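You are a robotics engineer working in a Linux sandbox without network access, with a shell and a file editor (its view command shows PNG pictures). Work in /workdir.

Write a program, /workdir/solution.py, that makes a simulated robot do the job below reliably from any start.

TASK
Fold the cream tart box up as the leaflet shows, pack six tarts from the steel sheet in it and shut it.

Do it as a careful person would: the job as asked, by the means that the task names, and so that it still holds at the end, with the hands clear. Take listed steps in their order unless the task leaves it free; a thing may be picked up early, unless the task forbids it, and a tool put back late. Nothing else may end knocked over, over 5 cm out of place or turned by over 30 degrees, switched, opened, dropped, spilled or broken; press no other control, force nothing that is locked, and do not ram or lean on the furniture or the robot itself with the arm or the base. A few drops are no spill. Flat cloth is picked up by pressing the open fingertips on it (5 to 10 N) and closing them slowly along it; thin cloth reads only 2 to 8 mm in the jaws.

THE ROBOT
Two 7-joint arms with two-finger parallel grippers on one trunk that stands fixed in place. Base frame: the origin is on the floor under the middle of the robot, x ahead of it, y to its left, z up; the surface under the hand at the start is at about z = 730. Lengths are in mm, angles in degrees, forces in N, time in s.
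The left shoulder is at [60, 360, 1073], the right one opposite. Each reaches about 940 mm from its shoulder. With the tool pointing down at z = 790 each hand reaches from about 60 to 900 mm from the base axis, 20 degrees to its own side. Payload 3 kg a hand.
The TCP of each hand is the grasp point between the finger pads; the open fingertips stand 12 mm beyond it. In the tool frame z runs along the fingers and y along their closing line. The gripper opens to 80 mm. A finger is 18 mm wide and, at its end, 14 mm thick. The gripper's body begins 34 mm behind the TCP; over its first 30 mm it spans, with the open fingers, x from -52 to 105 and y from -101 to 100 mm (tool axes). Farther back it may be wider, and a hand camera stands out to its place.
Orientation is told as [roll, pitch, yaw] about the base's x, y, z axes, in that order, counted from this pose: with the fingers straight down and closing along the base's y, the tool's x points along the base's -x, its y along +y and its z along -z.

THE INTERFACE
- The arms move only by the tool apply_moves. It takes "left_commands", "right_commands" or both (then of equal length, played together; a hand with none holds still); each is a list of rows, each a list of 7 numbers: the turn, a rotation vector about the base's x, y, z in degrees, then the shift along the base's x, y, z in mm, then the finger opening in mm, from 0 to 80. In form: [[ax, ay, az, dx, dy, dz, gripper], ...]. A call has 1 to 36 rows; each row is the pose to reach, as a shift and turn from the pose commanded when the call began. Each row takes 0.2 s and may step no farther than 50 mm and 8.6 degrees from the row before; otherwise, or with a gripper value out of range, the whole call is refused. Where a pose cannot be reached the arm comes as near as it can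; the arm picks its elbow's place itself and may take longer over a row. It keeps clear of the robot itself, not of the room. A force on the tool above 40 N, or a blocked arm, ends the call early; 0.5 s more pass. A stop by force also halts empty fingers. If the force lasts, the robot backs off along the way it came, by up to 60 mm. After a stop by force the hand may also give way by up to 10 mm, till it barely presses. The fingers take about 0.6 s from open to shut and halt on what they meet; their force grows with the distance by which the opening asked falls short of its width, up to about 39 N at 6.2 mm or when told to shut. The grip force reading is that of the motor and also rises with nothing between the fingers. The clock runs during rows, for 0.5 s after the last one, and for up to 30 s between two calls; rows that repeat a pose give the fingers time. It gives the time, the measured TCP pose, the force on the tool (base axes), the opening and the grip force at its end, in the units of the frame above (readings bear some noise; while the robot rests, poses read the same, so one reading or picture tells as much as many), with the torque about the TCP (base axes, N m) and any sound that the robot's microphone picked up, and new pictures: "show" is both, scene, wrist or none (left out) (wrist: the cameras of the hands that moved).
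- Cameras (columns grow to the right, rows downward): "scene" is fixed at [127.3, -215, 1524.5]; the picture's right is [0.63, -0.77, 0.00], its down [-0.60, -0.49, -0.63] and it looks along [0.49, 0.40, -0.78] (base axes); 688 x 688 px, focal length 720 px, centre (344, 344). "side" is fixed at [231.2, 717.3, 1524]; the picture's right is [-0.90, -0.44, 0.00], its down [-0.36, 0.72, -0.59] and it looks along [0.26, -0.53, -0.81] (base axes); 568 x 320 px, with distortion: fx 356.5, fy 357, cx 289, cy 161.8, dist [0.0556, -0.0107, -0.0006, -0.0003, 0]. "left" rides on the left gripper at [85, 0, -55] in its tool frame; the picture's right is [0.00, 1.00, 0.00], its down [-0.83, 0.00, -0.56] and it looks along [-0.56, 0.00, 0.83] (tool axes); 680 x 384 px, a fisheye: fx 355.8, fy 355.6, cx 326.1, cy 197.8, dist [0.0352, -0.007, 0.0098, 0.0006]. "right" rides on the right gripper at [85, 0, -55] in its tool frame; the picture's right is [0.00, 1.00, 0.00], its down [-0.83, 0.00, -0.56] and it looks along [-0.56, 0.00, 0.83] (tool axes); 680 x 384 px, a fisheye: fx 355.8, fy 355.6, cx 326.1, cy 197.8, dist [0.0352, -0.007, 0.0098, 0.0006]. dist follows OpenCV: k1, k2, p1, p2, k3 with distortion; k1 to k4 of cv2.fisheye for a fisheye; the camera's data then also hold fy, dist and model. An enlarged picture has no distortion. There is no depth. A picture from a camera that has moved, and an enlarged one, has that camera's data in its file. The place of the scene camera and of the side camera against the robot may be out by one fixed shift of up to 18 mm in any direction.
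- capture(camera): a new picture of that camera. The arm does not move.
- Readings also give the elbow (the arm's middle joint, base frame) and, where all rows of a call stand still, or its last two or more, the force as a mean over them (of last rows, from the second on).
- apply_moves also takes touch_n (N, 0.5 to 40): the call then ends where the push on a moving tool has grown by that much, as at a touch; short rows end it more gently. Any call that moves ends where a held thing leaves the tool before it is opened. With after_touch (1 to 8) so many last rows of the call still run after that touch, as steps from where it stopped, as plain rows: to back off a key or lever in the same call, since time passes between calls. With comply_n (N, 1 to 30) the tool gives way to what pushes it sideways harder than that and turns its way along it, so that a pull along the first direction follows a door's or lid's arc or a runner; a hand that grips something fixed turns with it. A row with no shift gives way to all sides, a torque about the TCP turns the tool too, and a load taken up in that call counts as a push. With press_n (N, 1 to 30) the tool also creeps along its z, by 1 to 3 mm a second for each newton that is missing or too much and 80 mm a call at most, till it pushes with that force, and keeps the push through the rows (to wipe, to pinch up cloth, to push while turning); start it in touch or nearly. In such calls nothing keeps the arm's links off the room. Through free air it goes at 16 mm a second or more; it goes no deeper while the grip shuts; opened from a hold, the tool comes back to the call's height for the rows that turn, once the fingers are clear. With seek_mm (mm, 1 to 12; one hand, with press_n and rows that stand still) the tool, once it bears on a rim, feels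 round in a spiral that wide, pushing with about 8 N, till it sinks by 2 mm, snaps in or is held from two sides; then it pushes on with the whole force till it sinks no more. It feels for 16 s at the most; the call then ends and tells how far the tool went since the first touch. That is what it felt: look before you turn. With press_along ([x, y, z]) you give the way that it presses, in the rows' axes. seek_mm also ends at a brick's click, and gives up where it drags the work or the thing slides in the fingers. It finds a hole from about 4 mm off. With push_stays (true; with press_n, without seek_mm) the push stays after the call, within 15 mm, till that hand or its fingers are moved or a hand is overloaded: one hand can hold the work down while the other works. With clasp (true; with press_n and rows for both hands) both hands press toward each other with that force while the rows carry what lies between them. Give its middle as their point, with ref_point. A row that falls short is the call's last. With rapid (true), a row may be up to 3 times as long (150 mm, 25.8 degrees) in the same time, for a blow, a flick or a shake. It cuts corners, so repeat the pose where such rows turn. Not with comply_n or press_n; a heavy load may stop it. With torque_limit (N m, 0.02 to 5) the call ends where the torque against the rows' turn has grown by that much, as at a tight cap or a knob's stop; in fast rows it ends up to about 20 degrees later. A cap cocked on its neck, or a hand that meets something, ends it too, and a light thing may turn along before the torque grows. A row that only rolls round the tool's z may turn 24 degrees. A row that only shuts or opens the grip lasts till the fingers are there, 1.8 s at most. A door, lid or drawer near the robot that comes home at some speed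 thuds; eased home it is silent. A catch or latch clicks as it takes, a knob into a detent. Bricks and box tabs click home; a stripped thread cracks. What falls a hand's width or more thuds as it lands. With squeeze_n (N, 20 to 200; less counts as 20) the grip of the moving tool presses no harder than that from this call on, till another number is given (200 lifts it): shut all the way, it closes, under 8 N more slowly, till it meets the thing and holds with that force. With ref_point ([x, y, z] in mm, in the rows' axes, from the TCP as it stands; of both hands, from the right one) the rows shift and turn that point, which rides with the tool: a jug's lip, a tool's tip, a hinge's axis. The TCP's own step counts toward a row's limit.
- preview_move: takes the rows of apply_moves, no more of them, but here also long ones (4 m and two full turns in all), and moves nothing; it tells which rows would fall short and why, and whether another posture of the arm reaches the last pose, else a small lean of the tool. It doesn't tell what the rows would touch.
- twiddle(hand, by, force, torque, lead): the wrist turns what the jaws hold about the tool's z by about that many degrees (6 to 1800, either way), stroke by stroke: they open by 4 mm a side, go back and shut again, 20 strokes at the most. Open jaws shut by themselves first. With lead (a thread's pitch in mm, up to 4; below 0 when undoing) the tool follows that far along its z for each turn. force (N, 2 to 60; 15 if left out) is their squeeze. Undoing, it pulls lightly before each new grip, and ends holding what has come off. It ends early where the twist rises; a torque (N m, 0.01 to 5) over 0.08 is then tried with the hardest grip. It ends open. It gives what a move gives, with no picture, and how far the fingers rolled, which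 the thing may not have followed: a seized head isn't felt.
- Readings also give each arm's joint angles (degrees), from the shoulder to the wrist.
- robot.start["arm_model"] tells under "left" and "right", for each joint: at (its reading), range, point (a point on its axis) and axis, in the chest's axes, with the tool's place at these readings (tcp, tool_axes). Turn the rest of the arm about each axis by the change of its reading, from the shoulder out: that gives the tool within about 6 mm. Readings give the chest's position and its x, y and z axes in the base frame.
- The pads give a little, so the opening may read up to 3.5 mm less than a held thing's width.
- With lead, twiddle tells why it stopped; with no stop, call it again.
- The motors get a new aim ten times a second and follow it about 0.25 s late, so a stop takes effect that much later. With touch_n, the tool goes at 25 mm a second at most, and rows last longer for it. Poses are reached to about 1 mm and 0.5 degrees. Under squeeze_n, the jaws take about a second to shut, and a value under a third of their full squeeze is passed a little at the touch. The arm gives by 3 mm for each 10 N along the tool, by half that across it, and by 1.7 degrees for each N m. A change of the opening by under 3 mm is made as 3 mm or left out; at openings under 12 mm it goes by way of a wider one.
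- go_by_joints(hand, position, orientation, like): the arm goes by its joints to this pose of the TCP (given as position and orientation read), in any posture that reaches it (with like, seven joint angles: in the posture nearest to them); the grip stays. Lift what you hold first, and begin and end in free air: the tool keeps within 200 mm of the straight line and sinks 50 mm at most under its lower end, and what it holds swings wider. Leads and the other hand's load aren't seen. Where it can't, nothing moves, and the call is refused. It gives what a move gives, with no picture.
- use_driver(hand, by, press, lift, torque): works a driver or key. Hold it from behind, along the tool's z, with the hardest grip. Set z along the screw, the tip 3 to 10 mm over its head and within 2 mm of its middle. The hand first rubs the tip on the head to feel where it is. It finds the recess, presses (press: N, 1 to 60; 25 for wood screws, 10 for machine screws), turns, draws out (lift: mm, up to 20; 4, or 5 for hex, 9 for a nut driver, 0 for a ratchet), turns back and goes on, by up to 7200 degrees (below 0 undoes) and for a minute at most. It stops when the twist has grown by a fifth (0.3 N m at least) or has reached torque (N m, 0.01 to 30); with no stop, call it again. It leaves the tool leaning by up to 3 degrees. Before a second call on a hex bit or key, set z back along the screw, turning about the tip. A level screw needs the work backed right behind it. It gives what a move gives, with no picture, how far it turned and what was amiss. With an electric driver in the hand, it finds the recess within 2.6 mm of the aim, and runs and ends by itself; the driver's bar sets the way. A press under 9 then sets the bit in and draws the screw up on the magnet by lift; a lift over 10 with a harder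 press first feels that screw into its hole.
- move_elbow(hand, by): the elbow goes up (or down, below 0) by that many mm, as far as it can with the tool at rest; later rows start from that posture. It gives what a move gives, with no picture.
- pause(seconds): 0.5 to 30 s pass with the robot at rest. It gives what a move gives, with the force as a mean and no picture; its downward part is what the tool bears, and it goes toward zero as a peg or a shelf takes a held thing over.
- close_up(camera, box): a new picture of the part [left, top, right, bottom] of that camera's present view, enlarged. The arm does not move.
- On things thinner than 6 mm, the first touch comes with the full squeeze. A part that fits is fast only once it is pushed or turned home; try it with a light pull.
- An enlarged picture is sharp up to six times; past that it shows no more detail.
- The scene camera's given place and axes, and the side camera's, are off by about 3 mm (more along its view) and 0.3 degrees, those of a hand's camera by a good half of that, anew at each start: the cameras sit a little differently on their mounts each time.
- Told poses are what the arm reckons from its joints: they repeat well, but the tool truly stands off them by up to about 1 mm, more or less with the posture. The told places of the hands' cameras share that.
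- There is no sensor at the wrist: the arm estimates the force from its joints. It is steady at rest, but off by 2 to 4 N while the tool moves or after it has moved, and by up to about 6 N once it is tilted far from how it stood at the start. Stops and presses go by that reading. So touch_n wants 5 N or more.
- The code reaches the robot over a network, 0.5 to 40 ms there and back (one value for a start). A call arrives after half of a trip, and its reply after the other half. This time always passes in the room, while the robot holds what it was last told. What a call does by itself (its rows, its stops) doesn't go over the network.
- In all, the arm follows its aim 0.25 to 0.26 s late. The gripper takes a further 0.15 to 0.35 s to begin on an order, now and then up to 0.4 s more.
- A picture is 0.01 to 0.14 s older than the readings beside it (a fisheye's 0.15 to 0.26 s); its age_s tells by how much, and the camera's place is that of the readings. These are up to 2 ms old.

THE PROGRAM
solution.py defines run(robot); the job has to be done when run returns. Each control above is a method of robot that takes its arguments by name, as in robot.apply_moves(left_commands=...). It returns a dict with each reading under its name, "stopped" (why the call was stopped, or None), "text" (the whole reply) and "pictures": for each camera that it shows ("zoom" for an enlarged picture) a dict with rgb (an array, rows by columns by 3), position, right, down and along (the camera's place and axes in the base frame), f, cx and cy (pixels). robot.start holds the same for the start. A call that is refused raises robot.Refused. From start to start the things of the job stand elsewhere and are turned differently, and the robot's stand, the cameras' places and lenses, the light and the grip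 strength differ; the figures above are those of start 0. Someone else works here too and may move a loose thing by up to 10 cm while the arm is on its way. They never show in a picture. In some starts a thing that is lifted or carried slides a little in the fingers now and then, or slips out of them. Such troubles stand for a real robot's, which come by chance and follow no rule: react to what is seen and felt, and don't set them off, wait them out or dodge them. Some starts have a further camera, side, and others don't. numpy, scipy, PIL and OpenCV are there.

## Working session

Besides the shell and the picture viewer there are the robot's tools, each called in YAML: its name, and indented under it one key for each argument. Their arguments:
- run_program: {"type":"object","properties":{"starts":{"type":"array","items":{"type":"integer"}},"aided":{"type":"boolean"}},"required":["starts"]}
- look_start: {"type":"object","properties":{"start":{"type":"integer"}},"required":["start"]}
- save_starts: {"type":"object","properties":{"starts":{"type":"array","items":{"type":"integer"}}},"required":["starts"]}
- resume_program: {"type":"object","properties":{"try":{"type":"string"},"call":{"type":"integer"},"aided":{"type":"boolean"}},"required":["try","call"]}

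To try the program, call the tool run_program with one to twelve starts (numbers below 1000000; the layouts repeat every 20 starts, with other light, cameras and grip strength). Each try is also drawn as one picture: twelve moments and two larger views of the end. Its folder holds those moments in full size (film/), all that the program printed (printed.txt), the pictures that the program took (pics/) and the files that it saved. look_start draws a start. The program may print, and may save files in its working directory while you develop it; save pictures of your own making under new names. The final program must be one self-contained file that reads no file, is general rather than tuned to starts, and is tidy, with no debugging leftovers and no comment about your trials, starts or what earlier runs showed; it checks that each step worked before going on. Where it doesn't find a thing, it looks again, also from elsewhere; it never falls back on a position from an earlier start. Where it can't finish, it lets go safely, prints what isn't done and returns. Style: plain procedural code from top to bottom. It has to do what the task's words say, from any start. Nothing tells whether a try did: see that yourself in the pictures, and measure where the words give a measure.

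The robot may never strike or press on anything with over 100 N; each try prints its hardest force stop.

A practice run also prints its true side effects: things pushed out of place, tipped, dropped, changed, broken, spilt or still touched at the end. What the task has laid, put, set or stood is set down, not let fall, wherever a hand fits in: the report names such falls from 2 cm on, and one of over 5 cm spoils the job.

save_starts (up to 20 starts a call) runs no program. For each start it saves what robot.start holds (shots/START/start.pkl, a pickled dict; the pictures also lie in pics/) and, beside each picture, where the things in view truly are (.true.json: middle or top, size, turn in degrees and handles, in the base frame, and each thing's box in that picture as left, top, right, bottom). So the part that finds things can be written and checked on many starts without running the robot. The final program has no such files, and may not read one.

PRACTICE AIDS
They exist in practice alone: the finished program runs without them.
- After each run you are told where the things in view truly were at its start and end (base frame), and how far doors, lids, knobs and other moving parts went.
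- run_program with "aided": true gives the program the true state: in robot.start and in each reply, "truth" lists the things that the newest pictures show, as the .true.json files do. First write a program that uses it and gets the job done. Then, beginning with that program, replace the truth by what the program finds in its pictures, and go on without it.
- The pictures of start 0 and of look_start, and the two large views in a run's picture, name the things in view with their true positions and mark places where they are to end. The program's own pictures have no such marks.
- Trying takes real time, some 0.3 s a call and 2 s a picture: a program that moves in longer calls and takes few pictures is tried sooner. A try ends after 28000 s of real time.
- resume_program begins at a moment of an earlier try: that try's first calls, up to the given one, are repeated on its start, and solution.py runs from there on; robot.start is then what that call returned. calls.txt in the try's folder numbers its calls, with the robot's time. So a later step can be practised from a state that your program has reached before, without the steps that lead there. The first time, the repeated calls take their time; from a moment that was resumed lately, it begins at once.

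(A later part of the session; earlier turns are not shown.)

```bash
cd /workdir && cat src/b_vision.py; cat sm.sh lg.sh fn.sh
```

```text
# ---------------------------------------------------------------- the box as hinged panels

def band(half_width, y0, y1):
    return [(-half_width, y0), (half_width, y0), (half_width, y1), (-half_width, y1)]


def blank_panels():
    """Each panel of the flat blank: its parent, a point of its crease, the way out from it, its outline."""
    panels = {
        'base': (None, (0, 0), X, band(91.5, -76.5, 76.5)),
        'front wall': ('base', (0, -76.5), -Y, band(92.8, -121.7, -76.5)),
        'wall top': ('front wall', (0, -121.7), -Y, band(88.5, -128.4, -121.7)),
        'inner wall': ('wall top', (0, -128.4), -Y, [(-88.5, -128.4), (88.5, -128.4), (85.7, -170.2), (-85.7, -170.2)]),
        'back wall': ('base', (0, 76.5), Y, band(91.5, 76.5, 121.5)),
        'lid': ('back wall', (0, 121.5), Y, band(87.5, 121.5, 264.5)),
        'tuck': ('lid', (0, 264.5), Y, [(-82.2, 264.5), (82.2, 264.5), (70.5, 301.2), (-70.5, 301.2)]),
    }
    for hand, s in SIDE.items():
        def mirrored(outline):
            return [(s * x, y) for x, y in outline]
        side = hand + ' side'
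        panels[side] = ('base', (s * 91.5, 0), s * X, mirrored([(91.5, -73.5), (136.4, -73.5), (136.4, 73.5), (91.5, 73.5)]))
        panels[hand + ' back ear'] = (side, (0, 73.5), Y, mirrored(
            [(94.8, 73.5), (134.4, 73.5), (134.4, 106), (124, 126.1), (94.8, 126.1)]))
        panels[hand + ' front ear'] = (side, (0, -73.5), -Y, mirrored(
            [(94.8, -73.5), (134.4, -73.5), (134.4, -111), (123.5, -130.6), (94.8, -130.6)]))
        panels[hand + ' wing'] = ('lid', (s * 86.6, 0), s * X, mirrored(
            [(86.6, 127), (98, 133), (108, 142), (117, 155), (123.7, 169), (123.7, 244), (86.6, 258.5)]))
        panels[hand + ' tab'] = ('inner wall', (0, -170.2), -Y, mirrored([(33, -170.2), (67, -170.2), (66, -173.1), (34, -173.1)]))
    return panels


PANELS = blank_panels()
SLABS = {name: np.array([(x, y, z) for z in (0, CARD) for x, y in panel[3]]) for name, panel in PANELS.items()}
PLACE = ['x', 'y', 'yaw']


def panel_frames(box):
    """For each panel, the turn and shift that take it from the flat blank into the base frame."""
    frames = {None: (rot(Z, box['yaw']), np.array([box['x'], box['y'], TABLE]))}
    for name, (parent, crease, out, _) in PANELS.items():
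        turn, shift = frames[parent]
        if box.get(name):
            pivot = np.array([*crease, CARD / 2])
            fold = rot([out[1], -out[0], 0], box[name])
            turn, shift = turn @ fold, shift + turn @ (pivot - fold @ pivot)
        frames[name] = turn, shift
    return frames


def panel_corners(box):
    frames = panel_frames(box)
    return {name: slab @ frames[name][0].T + frames[name][1] for name, slab in SLABS.items()}


# ---------------------------------------------------------------- pictures

FOCAL = 356.0
SIZE = (920, 520)
CENTRE = np.array(SIZE) / 2
CARD_WARMTH = 0.45


def straightened(picture):
    """A fisheye picture as a pinhole camera would take it, and where it has content."""
    u, v = np.meshgrid((np.arange(SIZE[0]) - CENTRE[0]) / FOCAL, (np.arange(SIZE[1]) - CENTRE[1]) / FOCAL)
    radius = np.hypot(u, v) + 1e-9
    angle = np.arctan(radius)
    scale = angle * np.polyval([*picture['dist'][3::-1], 1], angle ** 2) / radius
    column = (picture['cx'] + picture['f'] * u * scale).astype(np.float32)
    row = (picture['cy'] + picture['fy'] * v * scale).astype(np.float32)
    height, width = picture['rgb'].shape[:2]
    image = cv2.remap(picture['rgb'].astype(np.float32), column, row, cv2.INTER_LINEAR)
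    return image, (column > 1) & (row > 1) & (column < width - 2) & (row < height - 2)


def view_of(hand, picture):
    """A picture as warmth: 0 on the mat, about 0.6 on grey, 1 on card and over 2 on pastry."""
    image, seen = straightened(picture)
    red, _, blue = cv2.split(cv2.GaussianBlur(image, (0, 0), 0.7) + 3)
    ratio = np.log(red / blue)
    lit = np.sort(ratio[seen & (blue > 45)])
    bluest = lit[len(lit) // 50]
    level = float(np.median(lit[lit < bluest + 0.1]))
    if hand not in S['mat'] or level < S['mat'][hand] + 0.06:
        S['mat'][hand] = level
    level = S['mat'][hand]
    warmth = np.where(seen & (red + blue > 30), (ratio - level) / CARD_WARMTH, 0.6).astype(np.float32)
    return {'hand': hand, 'warmth': warmth, 'seen': seen, 'bright': red + blue,
            'blueness': blue - red * np.float32(np.exp(-level - CARD_WARMTH)),
            'mat': warmth < 0.3, 'card': (warmth > 0.85) & (warmth < 1.6),
            'position': np.array(picture['position'], float),
            'axes': np.array([picture['right'], picture['down'], picture['along']], float).T}


def snap(hand):
    return view_of(hand, S['robot'].capture(camera=hand)['pictures'][hand])


def camera(view, mount=None):
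    """Place and axes of a view's camera, corrected for how it sits on its mount."""
    mount = S['mount'][view['hand']] if mount is None else mount
    return (view['position'] + view['axes'] @ mount[:3],
            view['axes'] @ Rotation.from_rotvec(np.radians(mount[3:6])).as_matrix())


def project(place, points):
    local = (points - place[0]) @ place[1]
    return CENTRE + FOCAL * local[..., :2] / np.maximum(local[..., 2:], 15)


def sample(image, pixels, outside):
    pixels = np.clip(pixels, -9, 9999).astype(np.float32)
    return cv2.remap(image, pixels[..., 0], pixels[..., 1], cv2.INTER_LINEAR, borderValue=outside)


def filled(polygons, size):
    mask = np.zeros(size[::-1], np.uint8)
    for polygon in polygons:
        cv2.fillConvexPoly(mask, cv2.convexHull(np.round(polygon * 8).astype(np.int32)), 1, shift=3)
    return mask


# ---------------------------------------------------------------- fitting the box to pictures

def outline_points(view, box):
    """Points of the model's outer outline in a view: their panels, flat places, pixels and outward normals."""
    place = camera(view)
    pixels = {name: project(place, corners) for name, corners in panel_corners(box).items()}
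    covered = filled(pixels.values(), SIZE).astype(np.float32)
    frames = panel_frames(box)
    owners, flat, spots, normals = [], [], [], []
    for index, (name, corners) in enumerate(pixels.items()):
        hull = cv2.convexHull(corners.astype(np.float32), returnPoints=False)[:, 0]
        for i, j in zip(hull, np.roll(hull, -1)):
            along = corners[j] - corners[i]
            count = int(min(np.linalg.norm(along), 900) / 5)
            if count:
                points = SLABS[name][i] + (np.arange(count)[:, None] + 0.5) / count * (SLABS[name][j] - SLABS[name][i])
                normal = unit([along[1], -along[0]])
                owners += [index] * count
                flat.append(points)
                spots.append(project(place, points @ frames[name][0].T + frames[name][1]))
                normals += [normal * np.sign(normal @ (corners[i] - corners.mean(0)))] * count
    if not owners:
        return np.zeros(0, int), np.zeros((0, 3)), np.zeros((0, 2)), np.zeros((0, 2))
    flat, spots, normals = np.vstack(flat), np.vstack(spots), np.array(normals)
    beyond = spots[:, None] + normals[:, None] * np.array([2.0, 4.0, 6.0])[:, None]
    keep = (sample(covered, beyond, 1).max(1) < 0.5) & (sample(view['seen'].astype(np.float32), beyond, 0).min(1) > 0.9)
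    return np.array(owners)[keep], flat[keep], spots[keep], normals[keep]


def edge_matches(view, box, reach):
    """For each outline point, the nearest place along its normal where card gives way to mat."""
    owners, flat, spots, normals = outline_points(view, box)
    if not len(owners):
        return owners, flat, spots, normals
    steps = np.arange(-reach - 4, reach + 4.1, 0.5)
    pixels = spots[:, None] + normals[:, None] * steps[:, None]
    warmth, blueness = sample(view['warmth'], pixels, 0.6), sample(view['blueness'], pixels, 0)
    k = np.arange(8, len(steps) - 9)
    half = (blueness[:, k + 6] + blueness[:, k + 8]) / 4
    inside = np.maximum(warmth[:, k - 5], warmth[:, k - 8])
    crossing = ((blueness[:, k] < half) & (blueness[:, k + 1] >= half) & (inside > 0.8) & (inside < 1.7)
                & (warmth[:, k + 6] < 0.35) & (warmth[:, k + 8] < 0.3))
    best = np.where(crossing, abs(steps[k]), np.inf).argmin(1)
    rows = np.arange(len(best))
    low, high = blueness[rows, k[best]], blueness[rows, k[best] + 1]
    offset = steps[k[best]] + 0.5 * (half[rows, best] - low) / np.maximum(high - low, 1e-3)
    found = crossing[rows, best]
    return owners[found], flat[found], (spots + normals * offset[:, None])[found], normals[found]


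def edge_errors(box, views, matches, mounts):
    frames = panel_frames(box)
    turns = np.array([frames[name][0] for name in PANELS])
    shifts = np.array([frames[name][1] for name in PANELS])
    errors = []
    for view, (owners, flat, edges, normals) in zip(views, matches):
        mount = mounts[view['hand']]
        pixels = project(camera(view, mount), np.einsum('nij,nj->ni', turns[owners], flat) + shifts[owners])
        errors.append(((edges - pixels) * normals).sum(1) - mount[6])
    return np.concatenate(errors)


def fit(views, box, hinges=(), reaches=(16, 8, 4, 3)):
    """The box's place and the named hinge angles that suit the outlines best.

    Also gives the number of outline points that agree and how far the place may be off, in mm.
    """
    names = PLACE + list(hinges)
    first = np.array([box.get(name, 0.0) for name in names], float)
    leeway = np.array([15, 15, 8] + [12] * len(hinges), float)
    bound = np.array([200, 200, 60] + [14] * len(hinges), float)
    values = first
    for reach in reaches:
        matches = [edge_matches(view, {**box, **dict(zip(names, values))}, reach) for view in views]

        def misfit(v):
            return np.r_[edge_errors({**box, **dict(zip(names, v))}, views, matches, S['mount']), (v - first) / leeway]

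        result = least_squares(misfit, values, bounds=(first - bound, first + bound), loss='cauchy', f_scale=reach / 4, max_nfev=12)
        values = result.x
    spread = np.sqrt(abs(np.diag(np.linalg.pinv(result.jac.T @ result.jac))))
    agreeing = int((abs(result.fun[:-len(names)]) < 1.5).sum())
    return {**box, **dict(zip(names, values.tolist()))}, agreeing, float(np.linalg.norm(spread[:3] * [1, 1, 2.5]))


def calibrate(views, box):
    """Find the mounts of both hand cameras together with the place of the flat blank."""
    leeway = np.tile([2, 2, 2, 0.25, 0.25, 0.25, 1], 2)
    values = np.r_[[box[name] for name in PLACE], S['mount']['left'], S['mount']['right']]
    for reach in (8, 4, 3):
        matches = [edge_matches(view, box, reach) for view in views]

        def misfit(v):
            mounts = {'left': v[3:10], 'right': v[10:]}
            return np.r_[edge_errors(dict(zip(PLACE, v)), views, matches, mounts), 3 * v[3:] / leeway]

        values = least_squares(misfit, values, loss='soft_l1', f_scale=reach / 4, max_nfev=12).x
        box = dict(zip(PLACE, values.tolist()))
        S['mount'] = {'left': values[3:10], 'right': values[10:]}
    return box


# ---------------------------------------------------------------- the table from above

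CELL = 4.0
GRID = np.stack(np.meshgrid(np.arange(100, 1100, CELL), np.arange(-480, 1000, CELL), indexing='ij'), -1)


def from_above(view, key, places=GRID, height=0.0, outside=0.0):
    points = np.concatenate([places, np.full(places.shape[:-1] + (1,), TABLE + height)], -1)
    place = camera(view)
    ahead = (points - place[0]) @ place[1][:, 2] > 15
    return np.where(ahead, sample(view[key].astype(np.float32), project(place, points), outside), outside)


def correlate(image, kernel):
    return cv2.filter2D(image.astype(np.float32), -1, kernel.astype(np.float32), borderType=cv2.BORDER_CONSTANT)


def search(views, box, yaws):
    """The place where the box's shadow on the table covers most card and has most mat around it."""
    maps = [(from_above(view, 'card'), from_above(view, 'mat')) for view in views]
    best = (-np.inf, box)
    for yaw in yaws:
        corners = panel_corners({**box, 'yaw': yaw}).values()
        score = 0
        for view, (card, mat) in zip(views, maps):
            eye = camera(view)[0]
            shadows = [eye + (c - eye) * (eye[2] - TABLE) / np.maximum(eye[2] - c[:, 2:], 40) for c in corners]
            shape = filled([((s[:, :2] - [box['x'], box['y']]) / CELL + 90)[:, ::-1] for s in shadows], (181, 181))
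            ring = cv2.dilate(shape, np.ones((7, 7), np.uint8)) - shape
            score = score + correlate(card, shape - 3.0 * ring) + correlate(mat, 3.0 * ring - 2.0 * shape)
        if score.max() > best[0]:
            x, y = GRID[np.unravel_index(score.argmax(), score.shape)]
            best = score.max(), {**box, 'x': x, 'y': y, 'yaw': float(yaw)}
    return best[1]


def over_table(view, pixels):
    """Whether pixels look at the table rather than past its edge, where the floor may have the colour of card."""
    eye, axes = camera(view)
    rays = (pixels - CENTRE) / FOCAL @ axes.T[:2] + axes[:, 2]
    return eye[0] + rays[..., 0] * (TABLE - eye[2]) / np.minimum(rays[..., 2], -1e-3) > S.get('edge', 0) + 12


def contradiction(views, box):
    """The share of the model's outline that the pictures clearly show to be elsewhere."""
    wrong = right = 0
    for view in views:
        _, _, spots, normals = outline_points(view, box)
        if len(spots):
            inner, outer = sample(view['warmth'], spots[:, None] + normals[:, None] * [[-4], [4]], 0.6).T
            wrong += ((inner < 0.3) | ((outer > 0.95) & (outer < 1.5) & over_table(view, spots))).sum()
            right += ((inner > 0.8) & (outer < 0.3)).sum()
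    return wrong / max(wrong + right, 1)


def scan_hinges(views, box, choices):
    """Of several sets of hinge angles, the first that covers about as much card and as little mat as any."""
    pixels = np.indices(SIZE).T
    worth = [(view['card'] & over_table(view, pixels)) - 2.0 * view['mat'] for view in views]
    scores = []
    for choice in choices:
        corners = panel_corners({**box, **choice}).values()
        scores.append(sum((filled([project(camera(view), c) for c in corners], SIZE) * w).sum()
                          for view, w in zip(views, worth)))
    return {**box, **choices[int(np.argmax(np.array(scores) > max(scores) - 150))]}


def find_tarts(view, height=22.5):
    """The middles of the round pastry tops in a view. Tops that touch are told apart by their cores."""
    places = view['position'][:2] - 400 + np.indices((800, 800)).transpose(1, 2, 0)
    pastry = (from_above(view, 'warmth', places, height) > 1.75).astype(np.uint8)
    pastry = cv2.morphologyEx(pastry, cv2.MORPH_CLOSE, np.ones((3, 3), np.uint8))
    outlines = cv2.findContours(pastry, cv2.RETR_LIST, cv2.CHAIN_APPROX_NONE)[0]
    cv2.drawContours(pastry, [outline for outline in outlines if cv2.contourArea(outline) < 300], -1, 1, cv2.FILLED)
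    cores = (cv2.distanceTransform(pastry, cv2.DIST_L2, 5) > 13).astype(np.uint8)
    points, tarts = places[pastry > 0], []
    for core in cv2.findContours(cores, cv2.RETR_EXTERNAL, cv2.CHAIN_APPROX_NONE)[0]:
        (column, row), radius = cv2.minEnclosingCircle(core)
        distances = np.linalg.norm(points - places[round(row), round(column)], axis=1)
        if 3 < radius < 14 and (distances < 19).sum() > 960 and (abs(distances - 27) < 2).sum() < 380:
            tarts.append(points[distances < 24].mean(0))
    return tarts


def read_table(views):
    """Find the table's near edge, the wall to the left and the leaflet's foot from where the mat shows."""
    mat = np.max([from_above(view, 'mat') for view in views], 0) > 0.9
    mat = cv2.morphologyEx(mat.astype(np.uint8), cv2.MORPH_OPEN, np.ones((3, 3), np.uint8)) > 0
    columns, rows = mat.sum(0) > 25, mat.sum(1) > 25
    if not columns.any() or not rows.any():
        raise Trouble('the mat is not in view')
    S['edge'] = np.percentile(GRID[mat.argmax(0)[columns], 0, 0], 25) - CELL / 2
    S['wall'] = max(620, np.percentile(GRID[0, -1 - mat[:, ::-1].argmax(1)[rows], 1], 90))
    blank = filled([((c[:, :2] - GRID[0, 0]) / CELL)[:, ::-1] for c in panel_corners(S['box']).values()], mat.shape[::-1])
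    known = cv2.dilate(blank, np.ones((3, 3), np.uint8)) > 0
    known |= sheet_distance(np.dstack([GRID, np.full(mat.shape, TABLE)])) < 4
    seen = np.max([from_above(view, 'seen') for view in views], 0) > 0.9
    evidence = np.where(mat | known, 1.0, -1.0 * seen) * (GRID[..., 0] > S['edge'] + 150)
    offsets = (np.indices((141, 141)).transpose(1, 2, 0) - 70) * CELL
    best = -np.inf
    for yaw in np.arange(-40, 41, 2.0):
        depth, across = offsets @ [cos(yaw), sin(yaw)], abs(offsets @ [-sin(yaw), cos(yaw)])
        stand = (depth > 0) & (depth < 40) & (across < 210)
        around = (depth > -40) & (depth < 40) & (across < 250) & ~stand
        score = correlate(evidence, around - 1.5 * stand)
        if score.max() > best:
            best = score.max()
            S['leaflet'] = (*GRID[np.unravel_index(score.argmax(), score.shape)], yaw)
#!/bin/bash
# sm.sh RUN: troubles and counts per step
for d in runs/$1*; do python3 - $d <<'PY'
import sys,re
d=sys.argv[1]; out=[]; cur=None
for l in open(d+'/log.txt'):
    w=l.split()
    if ' STEP ' in l: cur=[w[3],w[0],0,[]]; out.append(cur)
    elif cur is None: continue
    elif ' located ' in l: cur[2]+=1
    elif ' slide to' in l or ' carry to' in l: cur[2]-=1; cur[3].append('mv')
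    elif 'PRINT' in l: cur[3].append(w[0]+':'+re.sub(r'stopped in row \d+ |the force on the tool passed its limit at| \(the readings.*|; the comm.*|Trouble: ','',l.split('PRINT ')[1].strip())[:60])
    elif 'would meet' in l: cur[3].append(w[0]+':guard')
    elif 'thud' in l: cur[3].append(w[0]+':thud')
    elif 'NOT HELD' in l: cur[3].append(w[0]+':notheld')
print(d[5:],' '.join('[%s@%s%s %s]'%(s,c,' x%d'%n if n>1 else '',', '.join(t)) for s,c,n,t in out if t or (n>1 and s!='12') or n>7))
PY
done
#!/bin/bash
# lg.sh RUN [width] [fromstep]
for d in runs/$1*; do echo "== $d"; python3 - $d ${2:-190} ${3:-0} <<'PY'
import sys,re
d,w,s=sys.argv[1],int(sys.argv[2]),int(sys.argv[3]); on=s==0; last={}
for l in open(d+'/log.txt'):
    if ' STEP ' in l: on=int(l.split()[3])>=s
    if '     fit' in l or '  room ' in l or '!! stopped' in l: continue
    l=re.sub(r"\{'left': array.*",'',l); l=re.sub(r' \(the readings are from.*|; the commanded pose.*|out of reach, approached as far as the arm can','',l)
    if ' located ' in l:
        a,_,b=l.partition('|'); out=[]
        for k,part in (('m',a),('t',b)):
            def keep(m):
                key=k+m.group(1); v=int(m.group(2)); old=last.get(key,0)
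                if abs(v-old)<3: return ''
                last[key]=v; return m.group(0)
            out.append(re.sub(r' (\w+)=(-?\d+)',keep,part.rstrip('\n')))
        l='|'.join(out).replace('located moved','loc').replace('TRUE ','').replace(' t0)',')')
    if on: print(re.sub(r' +',' ',l.rstrip())[:w])
PY
done
m () 
{ 
    awk -v a=$2 -v b=$3 '$1>=a && $1<=b' runs/$1/moves.txt | sed -e 's/  */ /g' -e 's/\[ /[/g' | cut -c1-170;
    echo
}
```

```bash
cd /workdir && cat src/z_dev.py; cat dev.py; cat ed.py; ./lg.sh 099_start40 200 12 | head -60
```

```text
# ---- development harness
import json, time, traceback
np.set_printoptions(precision=1, suppress=True, linewidth=200)
RESUME = None
LAST = 99
D = {'T': {}, 'n': 0, 'tarts': [], 'fmax': 0}
TN = {'lid flap': 'tuck'}
def log(*a):
    with open('log.txt', 'a') as f: print('%4d %5.0f' % (D['n'], S['reply'].get('time', 0)), *a, file=f)
def note(r):
    ts = r.get('truth') or []
    for t in ts:
        n = t['name'].replace('cream tart box ', '')
        n = n.replace('left', 'R').replace('right', 'left').replace('R', 'right').replace('lid wing', 'wing'); n = TN.get(n, n)
        D['T'][n] = t
    if any(t['name'] == 'tart' for t in ts): D['tarts'] = [t['centre'] for t in ts if t['name'] == 'tart']
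class Spy:
    def __init__(s, r): s.r = r; s.start = r.start; s.Refused = r.Refused
    def __getattr__(s, k):
        def f(**kw):
            r = getattr(s.r, k)(**kw); D['n'] += 1; note(r)
            if k == 'apply_moves':
                ls = [l[:150] for l in r['text'].split('\n') if 'short by' in l or 'sound' in l or 'heard' in l]
                if ls or r['stopped']: log('   !!', (r['stopped'] or '')[:150], ls)
                with open('moves.txt', 'a') as o:
                    print(D['n'], '%.1f' % r['time'], [x.name for x in traceback.extract_stack() if x.name not in ('f', 'w', 'move_both', 'move', 'work')][-1], end=' ', file=o)
                    if 'box' in S:
                        keep = S['reply']; S['reply'] = r
                        for h in HANDS:
                            p, A = measured(h); print(h[0].upper() + ('*' if h + '_commands' in kw else ''), to_box(p + A @ TIP), 'F', box_force(h), 'g%.1f/%.1f' % (r[h + '_finger_gap'], r[h + '_finger_force']), 'sw %.0f ey %.0f' % (forearm_swing(h), r[h + '_elbow'][1]), end=' | ', file=o)
                        S['reply'] = keep
                    print(file=o)
            return r
        return f
def short(n): return ''.join(w[0] for w in n.split()) if ' ' in n else n
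def boxstr(b): return '(%.1f %.1f %.1f) ' % (b['x'], b['y'], b['yaw']) + ' '.join('%s=%.0f' % (short(k), v) for k, v in b.items() if k not in PLACE and abs(v) > 0.5)
def truthstr():
    t = D['T'].get('cream tart box')
    if not t: return ''
    return 'TRUE (%d %d %d t%d) ' % (*t['centre'][:2], t['yaw'], t['tilt']) + ' '.join('%s=%.0f' % (short(k), v['now']) for k, v in D['T'].items() if abs(v.get('now', 0)) > 0.5)
def wrap(name, before=None, after=None):
    g = globals()[name]
    def w(*a, **k):
        if before: before(*a, **k)
        r = g(*a, **k)
        if after: after(r, *a, **k)
        return r
    w.__name__ = name; globals()[name] = w
wrap('fit', after=lambda r, *a, **k: D.update(fit=r))
wrap('contradiction', after=lambda r, views, box: log('     fit', boxstr({k: box[k] for k in PLACE}), 'n %d spread %.2f contra %.2f' % (D['fit'][1], D['fit'][2], r)))
wrap('locate', after=lambda r, *a, **k: log('  located', 'moved %.1f' % r, boxstr(S['box']), '|', truthstr()))
wrap('survey', after=lambda r: log('  survey', boxstr(S['box']), truthstr(), 'edge', S['edge'], 'wall', S['wall'], 'leaflet', np.array(S['leaflet']), np.array(S['sheet'][0]), np.array(S['sheet'][1]), S['mount']))
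wrap('confirm_place', after=lambda r, *a, **k: log('     fit hover %.1f' % distance_moved(D['fit'][0], S['box'])))
wrap('slide', before=lambda g: log('  slide to', g))
wrap('carry', before=lambda g, h: log('  carry to', g))
wrap('make_room', after=lambda r, st, la, y: log('  room %.0f %.0f' % (work_margin(st, [box_place()])[0], step_margin(st, y, [box_place()])[0])))
wrap('push_edge', after=lambda r, h, p, o: log('  pushed', r, box_force(h).round()))
wrap('look_at_tarts', after=lambda r: log('  tarts in', [to_box([*t, 730])[:2].round().tolist() for t in r[0]], 'out', [t.round().tolist() for t in r[1]], 'TRUE', D['tarts']))
_print = print
def print(*a, **k):
    if 'file' not in k: log('PRINT', *[str(x)[:200] for x in a])
    _print(*a, **k)
_steps = steps
def plain(v):
    if isinstance(v, dict): return {k: plain(x) for k, x in v.items()}
    if isinstance(v, (list, tuple, np.ndarray)): return [plain(x) for x in v]
    return v.item() if isinstance(v, np.generic) else v
def steps():
    for i, st in enumerate(_steps()):
        if (RESUME and i < RESUME['step']) or i > LAST: continue
        log('STEP', i, st[0].__name__, st[1]['name'] if len(st) > 1 and isinstance(st[1], dict) else '')
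        with open('state.jsonl', 'a') as f: _print(json.dumps({'step': i, 'call': D['n'], 'S': plain({k: v for k, v in S.items() if k not in ('robot', 'reply', 'aim', 'views')})}), file=f)
        yield st
_begin = begin
def begin(robot):
    robot = Spy(robot); note(robot.start)
    if not RESUME: return _begin(robot)
    S['clicks'] = 0; S['pinning'] = None; S.update(RESUME['S']); D['n'] = RESUME['call']; S.update(robot=robot, reply=robot.start, chest=np.array(S['chest']))
    for k in ('mount', 'shoulder'): S[k] = {h: np.array(v) for h, v in S[k].items()}
    S['aim'] = {h: measured(h) + (min(80, robot.start[h + '_finger_gap']),) for h in HANDS}
_work = work
def tracing(names, least=6, cam='right', every=1, when=lambda: True):
    global work
    def work(hand, poses, **k):
        if len(poses) < least or not when(): return _work(hand, poses, **k)
        for i in range(0, len(poses), every):
            _work(hand, poses[i:i + every], **k)
            S['robot'].capture(camera=cam)
            p, A = measured(hand)
            log(' tr', hand[0], to_box(p + A @ TIP), 'F', box_force(hand).round(), ' '.join('%s=%.0f' % (short(n), D['T'][n]['now']) for n in names if n in D['T']))
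wrap('free_spot', after=lambda r, i: log('  spot', np.array(r)))
wrap('tart_is_held', after=lambda r: log('     fit held', r) if r else log('  NOT HELD', D['tarts']))
#!/usr/bin/env python3
"""dev.py [last] | dev.py RUN STEP [last]: build solution.py with the harness"""
import sys,glob,json,py_compile
s=''.join(open(f).read() for f in sorted(glob.glob('/workdir/src/[a-g]_*.py')))+open('/workdir/src/z_dev.py').read()
a=sys.argv[1:]
if len(a)>=2:
    d=glob.glob('/workdir/runs/'+a[0]+'*')[0]
    st=[j for j in map(json.loads,open(d+'/state.jsonl')) if j['step']==int(a[1])][0]
    s=s.replace('RESUME = None','RESUME = '+repr(st)); print(d.split('/')[-1],'call',st['call']); a=a[2:]
if a: s=s.replace('LAST = 99','LAST = '+a[0])
open('/workdir/solution.py','w').write(s); py_compile.compile('/workdir/solution.py',doraise=True)
import re
def sub(f,a,b,n=1):
    s=open(f).read(); assert s.count(a)>=1,(f,a); open(f,'w').write(s.replace(a,b) if n==0 else s.replace(a,b,n))
def between(f,a,b,new):
    s=open(f).read(); i=s.index(a); j=s.index(b,i) if b else len(s); open(f,'w').write(s[:i]+new+s[j:])
A,B,C,Dl,E,F,G,Zd=['/workdir/src/'+x for x in ('a_motion.py','b_vision.py','c_plan.py','d_look.py','e_fold.py','f_pack.py','g_run.py','z_dev.py')]
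== runs/099_start40
 365 780 STEP 12 do_tarts
 368 782 loc 0.1 (550.6 174.0 9.8) | (551 174 10)
 371 786 tarts in [] out [[556.0, -55.0], [484.0, -60.0], [629.0, -49.0], [551.0, 19.0], [478.0, 13.0], [623.0, 24.0]] TRUE [[479.0, 14.0, 744.0], [557.0, -54.0, 744.0], [484.0, -60.0, 744.0], [630.0,
 371 786 spot [-47 27 -45]
 386 804 NOT HELD [[479.0, 14.0, 744.0], [557.0, -54.0, 744.0], [484.0, -60.0, 744.0], [630.0, -48.0, 744.0], [623.0, 25.0, 744.0], [551.0, 20.0, 744.0]]
 387 804 NOT HELD [[479.0, 14.0, 744.0], [557.0, -54.0, 744.0], [484.0, -60.0, 744.0], [630.0, -48.0, 744.0], [623.0, 25.0, 744.0], [551.0, 20.0, 744.0]]
 387 804 PRINT Trouble: the tart has slipped
 391 810 loc 0.2 (550.5 173.8 9.8) | (551 174 10)
 393 813 tarts in [] out [[556.0, -55.0], [484.0, -60.0], [629.0, -49.0], [551.0, 19.0], [478.0, 13.0], [622.0, 24.0]] TRUE [[479.0, 14.0, 744.0], [557.0, -54.0, 744.0], [484.0, -60.0, 744.0], [630.0,
 393 813 spot [-47 27 -45]
 423 852 loc 0.2 (550.5 174.0 9.8) | (551 174 10)
 425 855 tarts in [[-47.0, 26.0]] out [[556.0, -55.0], [484.0, -60.0], [629.0, -49.0], [551.0, 19.0], [478.0, 13.0]] TRUE [[501.0, 193.0, 743.0], [557.0, -54.0, 744.0], [484.0, -60.0, 744.0], [630.0, 
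 425 855 spot [ 0 27 45]
 452 884 loc 0.2 (550.5 174.2 9.8) | (551 174 10)
 454 888 tarts in [[-47.0, 26.0], [-1.0, 26.0]] out [[556.0, -55.0], [483.0, -60.0], [629.0, -49.0], [487.0, -2.0]] TRUE [[501.0, 193.0, 743.0], [487.0, 1.0, 742.0], [546.0, 201.0, 743.0], [630.0, -48
 454 888 spot [47 27 45]
 481 918 loc 0.3 (550.5 173.9 9.8) | (551 174 10)
 483 921 tarts in [[-47.0, 26.0], [0.0, 26.0], [42.0, 26.0]] out [[556.0, -55.0], [483.0, -60.0], [628.0, -49.0]] TRUE [[501.0, 193.0, 743.0], [590.0, 210.0, 741.0], [546.0, 201.0, 743.0], [630.0, -48
 483 921 spot [-47 -22 45]
 507 947 loc 0.2 (550.5 173.8 9.8) | (551 174 10)
 509 950 tarts in [[-47.0, -22.0], [-46.0, 26.0], [0.0, 26.0], [42.0, 27.0]] out [[556.0, -55.0], [483.0, -60.0]] TRUE [[501.0, 193.0, 743.0], [590.0, 210.0, 741.0], [546.0, 201.0, 743.0], [509.0, 145
 509 950 spot [ 0 -22 45]
 537 981 loc 0.1 (550.6 173.8 9.8) | (551 174 10)
 539 984 tarts in [[-46.0, -22.0], [-1.0, -22.0], [-46.0, 26.0], [1.0, 26.0], [42.0, 27.0]] out [[483.0, -60.0]] TRUE [[501.0, 193.0, 743.0], [590.0, 210.0, 741.0], [546.0, 201.0, 743.0], [509.0, 145.
 539 984 spot [ 47 -22 45]
 551 997 NOT HELD [[501.0, 193.0, 743.0], [590.0, 210.0, 741.0], [546.0, 201.0, 743.0], [509.0, 145.0, 743.0], [555.0, 152.0, 743.0], [488.0, -55.0, 744.0]]
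 552 997 NOT HELD [[501.0, 193.0, 743.0], [590.0, 210.0, 741.0], [546.0, 201.0, 743.0], [509.0, 145.0, 743.0], [555.0, 152.0, 743.0], [488.0, -55.0, 744.0]]
 552 997 PRINT Trouble: the tart has slipped
 556 1004 loc 0.2 (550.5 173.9 9.8) | (551 174 10)
 558 1007 tarts in [[-46.0, -22.0], [-1.0, -22.0], [-47.0, 26.0], [1.0, 26.0], [42.0, 26.0]] out [[487.0, -55.0]] TRUE [[501.0, 193.0, 743.0], [590.0, 210.0, 741.0], [546.0, 201.0, 743.0], [509.0, 145
 558 1007 spot [ 47 -22 45]
 582 1033 loc 0.1 (550.6 173.9 9.8) | (551 174 10)
 585 1038 tarts in [[-46.0, -22.0], [-0.0, -22.0], [46.0, -22.0], [-46.0, 26.0], [1.0, 26.0], [42.0, 26.0]] out [] TRUE [[501.0, 193.0, 743.0], [590.0, 210.0, 741.0], [546.0, 201.0, 743.0], [509.0, 14
 585 1038 STEP 13 do_lid
 607 1090 loc 1.0 (550.9 173.0 9.8) rw=87 tuck=64 bw=87 lid=86 | (552 173 10) bw=87 lbe=89 rbe=89 lid=93 tuck=86
 607 1090 PRINT The box is folded, packed and shut.
```

```bash
cd /workdir && . fn.sh; m 099_start40 372 482; ls runs/099_start40; cat runs/099_start40/printed.txt | tail -20
```

```text
372 789.8 go L [-105.8 450.5 341. ] F [-0.5 1.2 0.7] g79.8/0.0 sw 1 ey 318 | R* [46.8 -159.8 44.7] F [-1. 2.4 2.4] g49.0/0.1 sw -6 ey -180 | 
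374 791.4 pick_tart L [-105.9 450.5 341. ] F [-0.9 1.3 0.7] g79.8/0.1 sw 1 ey 318 | R* [46.3 -158.2 9. ] F [-0.5 0.4 1.5] g49.0/0.0 sw -6 ey -171 | 
375 792.2 pick_tart L [-105.8 450.5 341. ] F [-0.8 1.3 0.7] g79.8/0.0 sw 1 ey 318 | R* [46.2 -158.3 8.9] F [-0.4 0.3 1.3] g49.0/0.1 sw -6 ey -172 | 
376 793.1 with_tart L [-105.8 450.5 341. ] F [-0.8 1.4 0.7] g79.8/0.0 sw 1 ey 318 | R* [46.3 -158.3 9. ] F [-0.4 0.3 1.7] g40.3/0.5 sw -6 ey -172 | 
378 796.3 pick_tart L [-105.8 450.5 341. ] F [-0.7 1.2 0.7] g79.8/0.0 sw 1 ey 318 | R* [46.2 -158.3 9. ] F [-0.5 0.3 1.3] g50.1/0.0 sw -6 ey -172 | 
379 798.3 with_tart L [-105.8 450.5 341. ] F [-0.7 1.3 0.7] g79.8/0.1 sw 1 ey 318 | R* [46.2 -158.3 9. ] F [-0.4 0.3 1.2] g39.8/0.0 sw -6 ey -172 | 
381 801.6 with_tart L [-105.8 450.5 341. ] F [-0.7 1.3 0.7] g79.8/0.1 sw 1 ey 318 | R* [46. -158.6 32.8] F [-0.4 1.8 -0.1] g39.8/0.0 sw -5 ey -176 | 
382 802.6 with_tart L [-105.9 450.5 341.1] F [-0.8 1.2 0.7] g79.8/0.0 sw 1 ey 318 | R* [46.1 -124.9 33.4] F [-0.4 -0.7 1.6] g39.8/0.0 sw -5 ey -166 | 
383 803.5 with_tart L [-105.7 450.5 340.9] F [-0.6 1.4 0.3] g79.8/0.0 sw 1 ey 318 | R* [45.8 -124.8 57.2] F [-0.9 0.1 0.7] g39.8/0.0 sw -5 ey -167 | 
388 806.0 let_go L* [-105.7 450.5 340.9] F [-0.6 1.4 0.3] g79.8/0.1 sw 1 ey 318 | R* [45.8 -124.5 100.5] F [-0.4 0.5 -0.7] g39.8/0.1 sw -5 ey -176 | 
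389 809.5 go L* [25. 202. 280.1] F [-0.8 0.9 -0.4] g79.8/0.0 sw -3 ey 347 | R* [-20.8 -63.7 280. ] F [0.2 0.2 -1.4] g80.1/0.0 sw -1 ey -216 | 
392 813.0 go L* [-105.6 451.3 339.6] F [0.1 1.1 0.6] g79.8/0.0 sw 1 ey 321 | R* [-41.2 -257.5 250.4] F [-0.8 1.4 1. ] g80.1/0.0 sw -1 ey -295 | 
394 815.8 go L [-105.4 451.4 339.6] F [0.5 1.1 0.7] g79.8/0.1 sw 1 ey 317 | R* [45.3 -159.7 44.7] F [1.2 0.1 -0.3] g50.1/0.1 sw -7 ey -176 | 
396 817.5 pick_tart L [-105.5 451.2 339.6] F [0.4 1.1 0.7] g79.8/0.1 sw 1 ey 317 | R* [46.1 -158.3 9.3] F [-1. 0.3 0.3] g50.1/0.0 sw -7 ey -170 | 
397 818.2 pick_tart L [-105.4 451.2 339.6] F [0.5 1.1 0.7] g79.8/0.0 sw 1 ey 317 | R* [45.8 -158.2 9.3] F [-0.9 0.3 0.2] g50.1/0.2 sw -7 ey -170 | 
398 819.4 with_tart L [-105.4 451.1 339.6] F [0.4 1.1 0.7] g79.8/0.0 sw 1 ey 317 | R* [46. -158.6 8.5] F [0.1 0.3 0.6] g40.3/0.4 sw -7 ey -169 | 
400 822.5 pick_tart L [-105.4 451.2 339.6] F [0.4 1.2 0.7] g79.8/0.0 sw 1 ey 317 | R* [45.9 -158.5 8.5] F [0.2 0.4 0.3] g50.1/0.0 sw -7 ey -169 | 
401 828.1 with_tart L [-105.4 451.2 339.6] F [0.4 1.1 0.7] g79.8/0.1 sw 1 ey 317 | R* [45.9 -158.5 8.5] F [-0. 0.5 0.2] g40.3/0.5 sw -7 ey -169 | 
403 831.0 pick_tart L [-105.4 451.2 339.6] F [0.4 1.1 0.7] g79.8/0.1 sw 1 ey 317 | R* [45.9 -158.5 8.5] F [0.1 0.4 0.2] g50.4/0.0 sw -7 ey -169 | 
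404 832.0 with_tart L [-105.4 451.2 339.6] F [0.4 1.1 0.7] g79.8/0.1 sw 1 ey 317 | R* [45.9 -158.5 8.5] F [0.1 0.5 0.3] g40.6/0.5 sw -7 ey -169 | 
406 835.4 with_tart L [-105.4 451.2 339.5] F [0.5 1.1 0.6] g79.8/0.0 sw 1 ey 317 | R* [46.1 -158.3 32.9] F [-0. 1.1 0.3] g40.6/0.3 sw -6 ey -174 | 
407 836.3 with_tart L [-105.5 451.1 339.6] F [0.4 1.3 0.8] g79.8/0.0 sw 1 ey 317 | R* [45.5 -125.5 32.2] F [1.1 0.5 1.1] g40.6/0.8 sw -6 ey -163 | 
408 837.2 with_tart L [-105.4 451.3 339.5] F [0.4 1.6 0.4] g79.8/0.1 sw 1 ey 317 | R* [45.5 -124.5 57.6] F [-0.6 2. -1.8] g40.6/0.6 sw -6 ey -165 | 
412 840.5 with_tart L [-105.4 451.1 339.6] F [0.2 1.4 0.4] g79.8/0.1 sw 1 ey 317 | R* [-46.4 26.9 58. ] F [-0.3 1.2 -0.1] g40.6/0.5 sw -5 ey -119 | 
414 841.7 with_tart L [-105.4 451.2 339.6] F [0.3 1.5 0.4] g79.8/0.1 sw 1 ey 317 | R* [-47.3 27.1 26.8] F [-0.5 0.1 0.6] g40.6/0.3 sw -5 ey -113 | 
416 842.5 with_tart L [-105.4 451.1 339.6] F [0.4 1.5 0.5] g79.8/0.2 sw 1 ey 317 | R* [-46.9 27.2 18.6] F [-0.7 0.1 0.5] g40.6/0.5 sw -5 ey -111 | 
417 843.2 with_tart L [-105.4 451.1 339.6] F [0.1 1.7 0.4] g79.8/0.2 sw 1 ey 317 | R* [-46.4 26.5 11.3] F [0.1 1.3 -1. ] g40.6/0.1 sw -6 ey -108 | 
418 844.9 with_tart L [-105.4 451.2 339.6] F [0.1 1.7 0.3] g79.8/0.1 sw 1 ey 317 | R* [-46.4 27.1 7. ] F [0.1 1. 1.4] g50.1/0.0 sw -6 ey -107 | 
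419 846.2 set_down L [-105.4 451.2 339.6] F [0.1 1.7 0.3] g79.8/0.0 sw 1 ey 317 | R* [-46.4 27.1 7. ] F [0.1 0.8 1.2] g45.4/0.1 sw -6 ey -107 | 
420 847.7 set_down L [-105.4 451.2 339.5] F [0.2 1.8 0.2] g79.8/0.1 sw 1 ey 317 | R* [-47.1 26.9 74. ] F [-1.5 0.4 -0.9] g45.4/0.0 sw -5 ey -122 | 
421 851.5 go L* [25.5 201.7 280.4] F [-0.1 1. 0.7] g79.8/0.1 sw -2 ey 347 | R* [-20.3 -64.2 279.9] F [1.6 2. 0. ] g80.1/0.1 sw -2 ey -210 | 
424 854.9 go L* [-105.3 450.7 339.9] F [0.5 1.4 -0.3] g79.8/0.1 sw 1 ey 318 | R* [-41.5 -256.8 250.1] F [-0.4 0.7 -0.8] g80.1/0.1 sw -2 ey -292 | 
426 858.3 go L [-105.3 450.8 339.8] F [0.2 1.3 -0.2] g79.8/0.0 sw 1 ey 318 | R* [-26.4 -152.9 44.6] F [-0.8 -0.3 1. ] g50.1/0.1 sw -1 ey -201 | 
428 860.0 pick_tart L [-105.5 450.7 339.9] F [0. 1.3 -0.3] g79.8/0.1 sw 1 ey 318 | R* [-24.8 -152.9 15.7] F [4.1 2.4 5.5] g49.8/0.0 sw -1 ey -189 | 
429 860.7 pick_tart L [-105.3 450.7 339.8] F [0.1 1.3 -0.3] g79.8/0.1 sw 1 ey 318 | R* [-27.1 -153. 9.3] F [-1.6 1.3 0.6] g50.1/0.0 sw -1 ey -188 | 
430 861.8 with_tart L [-105.3 450.7 339.8] F [0. 1.3 -0.3] g79.8/0.1 sw 1 ey 318 | R* [-27.1 -153. 9.3] F [-1.5 1.3 0.8] g40.3/0.9 sw -1 ey -188 | 
432 865.0 pick_tart L [-105.3 450.7 339.8] F [0. 1.4 -0.3] g79.8/0.1 sw 1 ey 318 | R* [-27.1 -153. 9.3] F [-1.6 1.3 0.7] g50.1/0.1 sw -1 ey -188 | 
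433 866.4 with_tart L [-105.3 450.7 339.8] F [0. 1.3 -0.3] g79.8/0.1 sw 1 ey 318 | R* [-27.1 -153. 9.3] F [-1.5 1.3 0.6] g38.6/1.6 sw -1 ey -188 | 
435 869.7 with_tart L [-105.3 450.7 339.8] F [0. 1.3 -0.3] g79.8/0.1 sw 1 ey 318 | R* [-27. -153.1 33.4] F [-0.3 0.8 -0.5] g38.6/1.1 sw -1 ey -195 | 
436 870.7 with_tart L [-105.5 450.6 339.9] F [-0.1 1.2 -0.3] g79.8/0.1 sw 1 ey 318 | R* [-27. -125. 33.9] F [-0.4 -1. -1.6] g38.6/0.8 sw -1 ey -186 | 
437 871.6 with_tart L [-105.3 450.7 339.8] F [0. 1.3 -0.3] g79.8/0.0 sw 1 ey 318 | R* [-27.3 -125.6 58.1] F [0.9 1.4 -3.5] g38.6/1.1 sw -0 ey -193 | 
441 874.6 with_tart L [-105.4 450.6 339.9] F [-0.2 1.3 -0.7] g79.8/0.0 sw 1 ey 318 | R* [-0.2 26.6 58.2] F [-0.3 0.4 2.6] g38.6/1.6 sw 0 ey -129 | 
443 875.8 with_tart L [-105.4 450.7 339.9] F [-0.2 1.3 -0.7] g79.8/0.1 sw 1 ey 318 | R* [-0.1 26.8 27.3] F [-0.2 1.7 0.7] g38.6/1.0 sw 0 ey -124 | 
445 876.6 with_tart L [-105.4 450.7 339.9] F [-0.2 1.3 -0.7] g79.8/0.0 sw 1 ey 318 | R* [0.3 27. 18.4] F [-2.3 1.9 0.6] g38.6/1.5 sw 0 ey -123 | 
446 877.4 with_tart L [-105.4 450.7 339.9] F [-0.1 1.3 -0.7] g79.8/0.1 sw 1 ey 318 | R* [0.4 26.9 12.5] F [-0.3 1.3 -0.8] g38.6/1.3 sw 0 ey -122 | 
447 878.1 with_tart L [-105.3 450.7 339.8] F [-0.1 1.3 -0.7] g79.8/0.0 sw 1 ey 318 | R* [0.2 27.2 7.5] F [-0.6 2.2 0.8] g38.6/0.9 sw 0 ey -122 | 
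448 879.2 set_down L [-105.3 450.7 339.9] F [-0.1 1.3 -0.7] g79.8/0.1 sw 1 ey 318 | R* [0.1 27.2 7.5] F [-0.4 2. 0.5] g44.5/0.1 sw 0 ey -122 | 
449 880.8 set_down L [-105.3 450.7 339.8] F [-0.1 1.1 -0.6] g79.8/0.1 sw 1 ey 318 | R* [-0.2 26.9 75.2] F [-0.1 1.3 -0.8] g44.5/0.1 sw -0 ey -131 | 
450 884.5 go L* [25.8 201.6 279.8] F [0.5 0.6 0.7] g79.8/0.0 sw -3 ey 347 | R* [-20.6 -64.3 280.1] F [-1.4 2.7 1.7] g80.1/0.1 sw -3 ey -206 | 
453 887.9 go L* [-106. 450.5 340.1] F [-0.6 0.5 0.1] g79.8/0.1 sw 1 ey 317 | R* [-41.3 -257.1 250.4] F [0.4 4.1 0. ] g80.1/0.1 sw -2 ey -291 | 
455 890.8 go L [-105.6 450.4 340. ] F [-0.3 0.2 0.3] g79.8/0.0 sw 1 ey 317 | R* [-92.8 -163.8 44.6] F [-1.2 1.3 1.5] g50.1/0.1 sw -3 ey -203 | 
457 892.4 pick_tart L [-105.7 450.4 340. ] F [-0.3 0.2 0.3] g79.8/0.0 sw 1 ey 317 | R* [-91.9 -163. 9.7] F [-1.1 0.6 2.7] g50.1/0.1 sw -4 ey -188 | 
458 893.2 pick_tart L [-105.7 450.4 340. ] F [-0.3 0.2 0.4] g79.8/0.0 sw 1 ey 317 | R* [-92. -163.1 9.8] F [-1.2 0.7 2.6] g50.1/0.1 sw -4 ey -188 | 
459 894.3 with_tart L [-105.8 450.3 340.1] F [-0.3 0.2 0.4] g79.8/0.1 sw 1 ey 317 | R* [-92. -163.1 9.3] F [0.1 1.1 2.1] g40.3/0.5 sw -4 ey -188 | 
461 897.3 pick_tart L [-105.8 450.3 340. ] F [-0.3 0.2 0.3] g79.8/0.0 sw 1 ey 317 | R* [-92. -163. 9.3] F [0.3 1.2 2.2] g50.1/0.1 sw -4 ey -188 | 
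462 898.4 with_tart L [-105.8 450.3 340. ] F [-0.3 0.1 0.4] g79.8/0.0 sw 1 ey 317 | R* [-91.9 -163. 9.3] F [0.3 1.1 2.1] g38.9/1.5 sw -4 ey -188 | 
464 901.8 with_tart L [-105.7 450.3 340. ] F [-0.2 0.1 0.3] g79.8/0.1 sw 1 ey 317 | R* [-91.7 -162.8 33.2] F [0.4 0.4 -2.2] g38.6/1.6 sw -4 ey -197 | 
465 902.9 with_tart L [-105.9 450.3 340.1] F [-0.2 0.1 0.4] g79.8/0.0 sw 1 ey 317 | R* [-59.5 -124.3 33. ] F [0.3 -1. 0. ] g38.6/1.2 sw -2 ey -186 | 
466 903.9 with_tart L [-105.7 450.4 340. ] F [-0.4 0.5 0.2] g79.8/0.1 sw 1 ey 317 | R* [-60.3 -124.9 58.5] F [-0.1 0.4 -0.4] g38.6/0.8 sw -3 ey -191 | 
470 907.3 with_tart L [-105.8 450.3 340.1] F [-0. 0.5 0.2] g79.8/0.0 sw 1 ey 317 | R* [47. 27.5 58. ] F [-0.1 -0.7 -0.2] g38.6/1.5 sw -1 ey -125 | 
472 908.6 with_tart L [-105.7 450.4 340. ] F [-0. 0.5 0.2] g79.8/0.1 sw 1 ey 317 | R* [47. 27.6 27.3] F [0.8 -1.2 0.6] g38.6/1.2 sw -0 ey -123 | 
474 909.4 with_tart L [-105.8 450.3 340.1] F [-0. 0.5 0.3] g79.8/0.1 sw 1 ey 317 | R* [47. 28. 18.8] F [-1.2 0.3 0.8] g38.6/1.1 sw -0 ey -122 | 
475 910.2 with_tart L [-105.8 450.3 340. ] F [-0. 0.5 0.2] g79.8/0.1 sw 1 ey 317 | R* [46.7 27.2 12. ] F [-0.4 2.1 0.4] g38.6/0.9 sw -0 ey -122 | 
476 910.9 with_tart L [-105.8 450.3 340.1] F [-0. 0.5 0.3] g79.8/0.0 sw 1 ey 317 | R* [47. 27.5 7.7] F [-0.5 2. 0.3] g38.6/1.2 sw -0 ey -122 | 
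477 912.2 set_down L [-105.8 450.3 340. ] F [-0. 0.5 0.3] g79.8/0.1 sw 1 ey 317 | R* [47.3 27.3 7.4] F [0.9 1. -2. ] g44.5/0.2 sw -0 ey -121 | 
478 913.8 set_down L [-105.7 450.3 340. ] F [0.1 0.4 0.1] g79.8/0.1 sw 1 ey 317 | R* [46.8 27.4 75.4] F [-1. 0.3 0.7] g44.5/0.1 sw -1 ey -125 | 
479 917.5 go L* [25.6 201.5 280.3] F [-0.7 1.5 0.3] g79.8/0.1 sw -3 ey 347 | R* [-20.4 -63.5 280.2] F [1.1 0.7 0.4] g79.8/0.0 sw -3 ey -205 | 
482 920.9 go L* [-104.7 451.1 340. ] F [-0.4 0.9 -0.6] g79.8/0.0 sw 1 ey 317 | R* [-41.6 -257.1 249.8] F [1.3 5.1 1.7] g79.8/0.0 sw -2 ey -289 | 

calls.txt
film
film.png
log.txt
moves.txt
pics
printed.txt
solution.py
state.jsonl
Trouble: the tart has slipped
Trouble: the tart has slipped
The box is folded, packed and shut.
```

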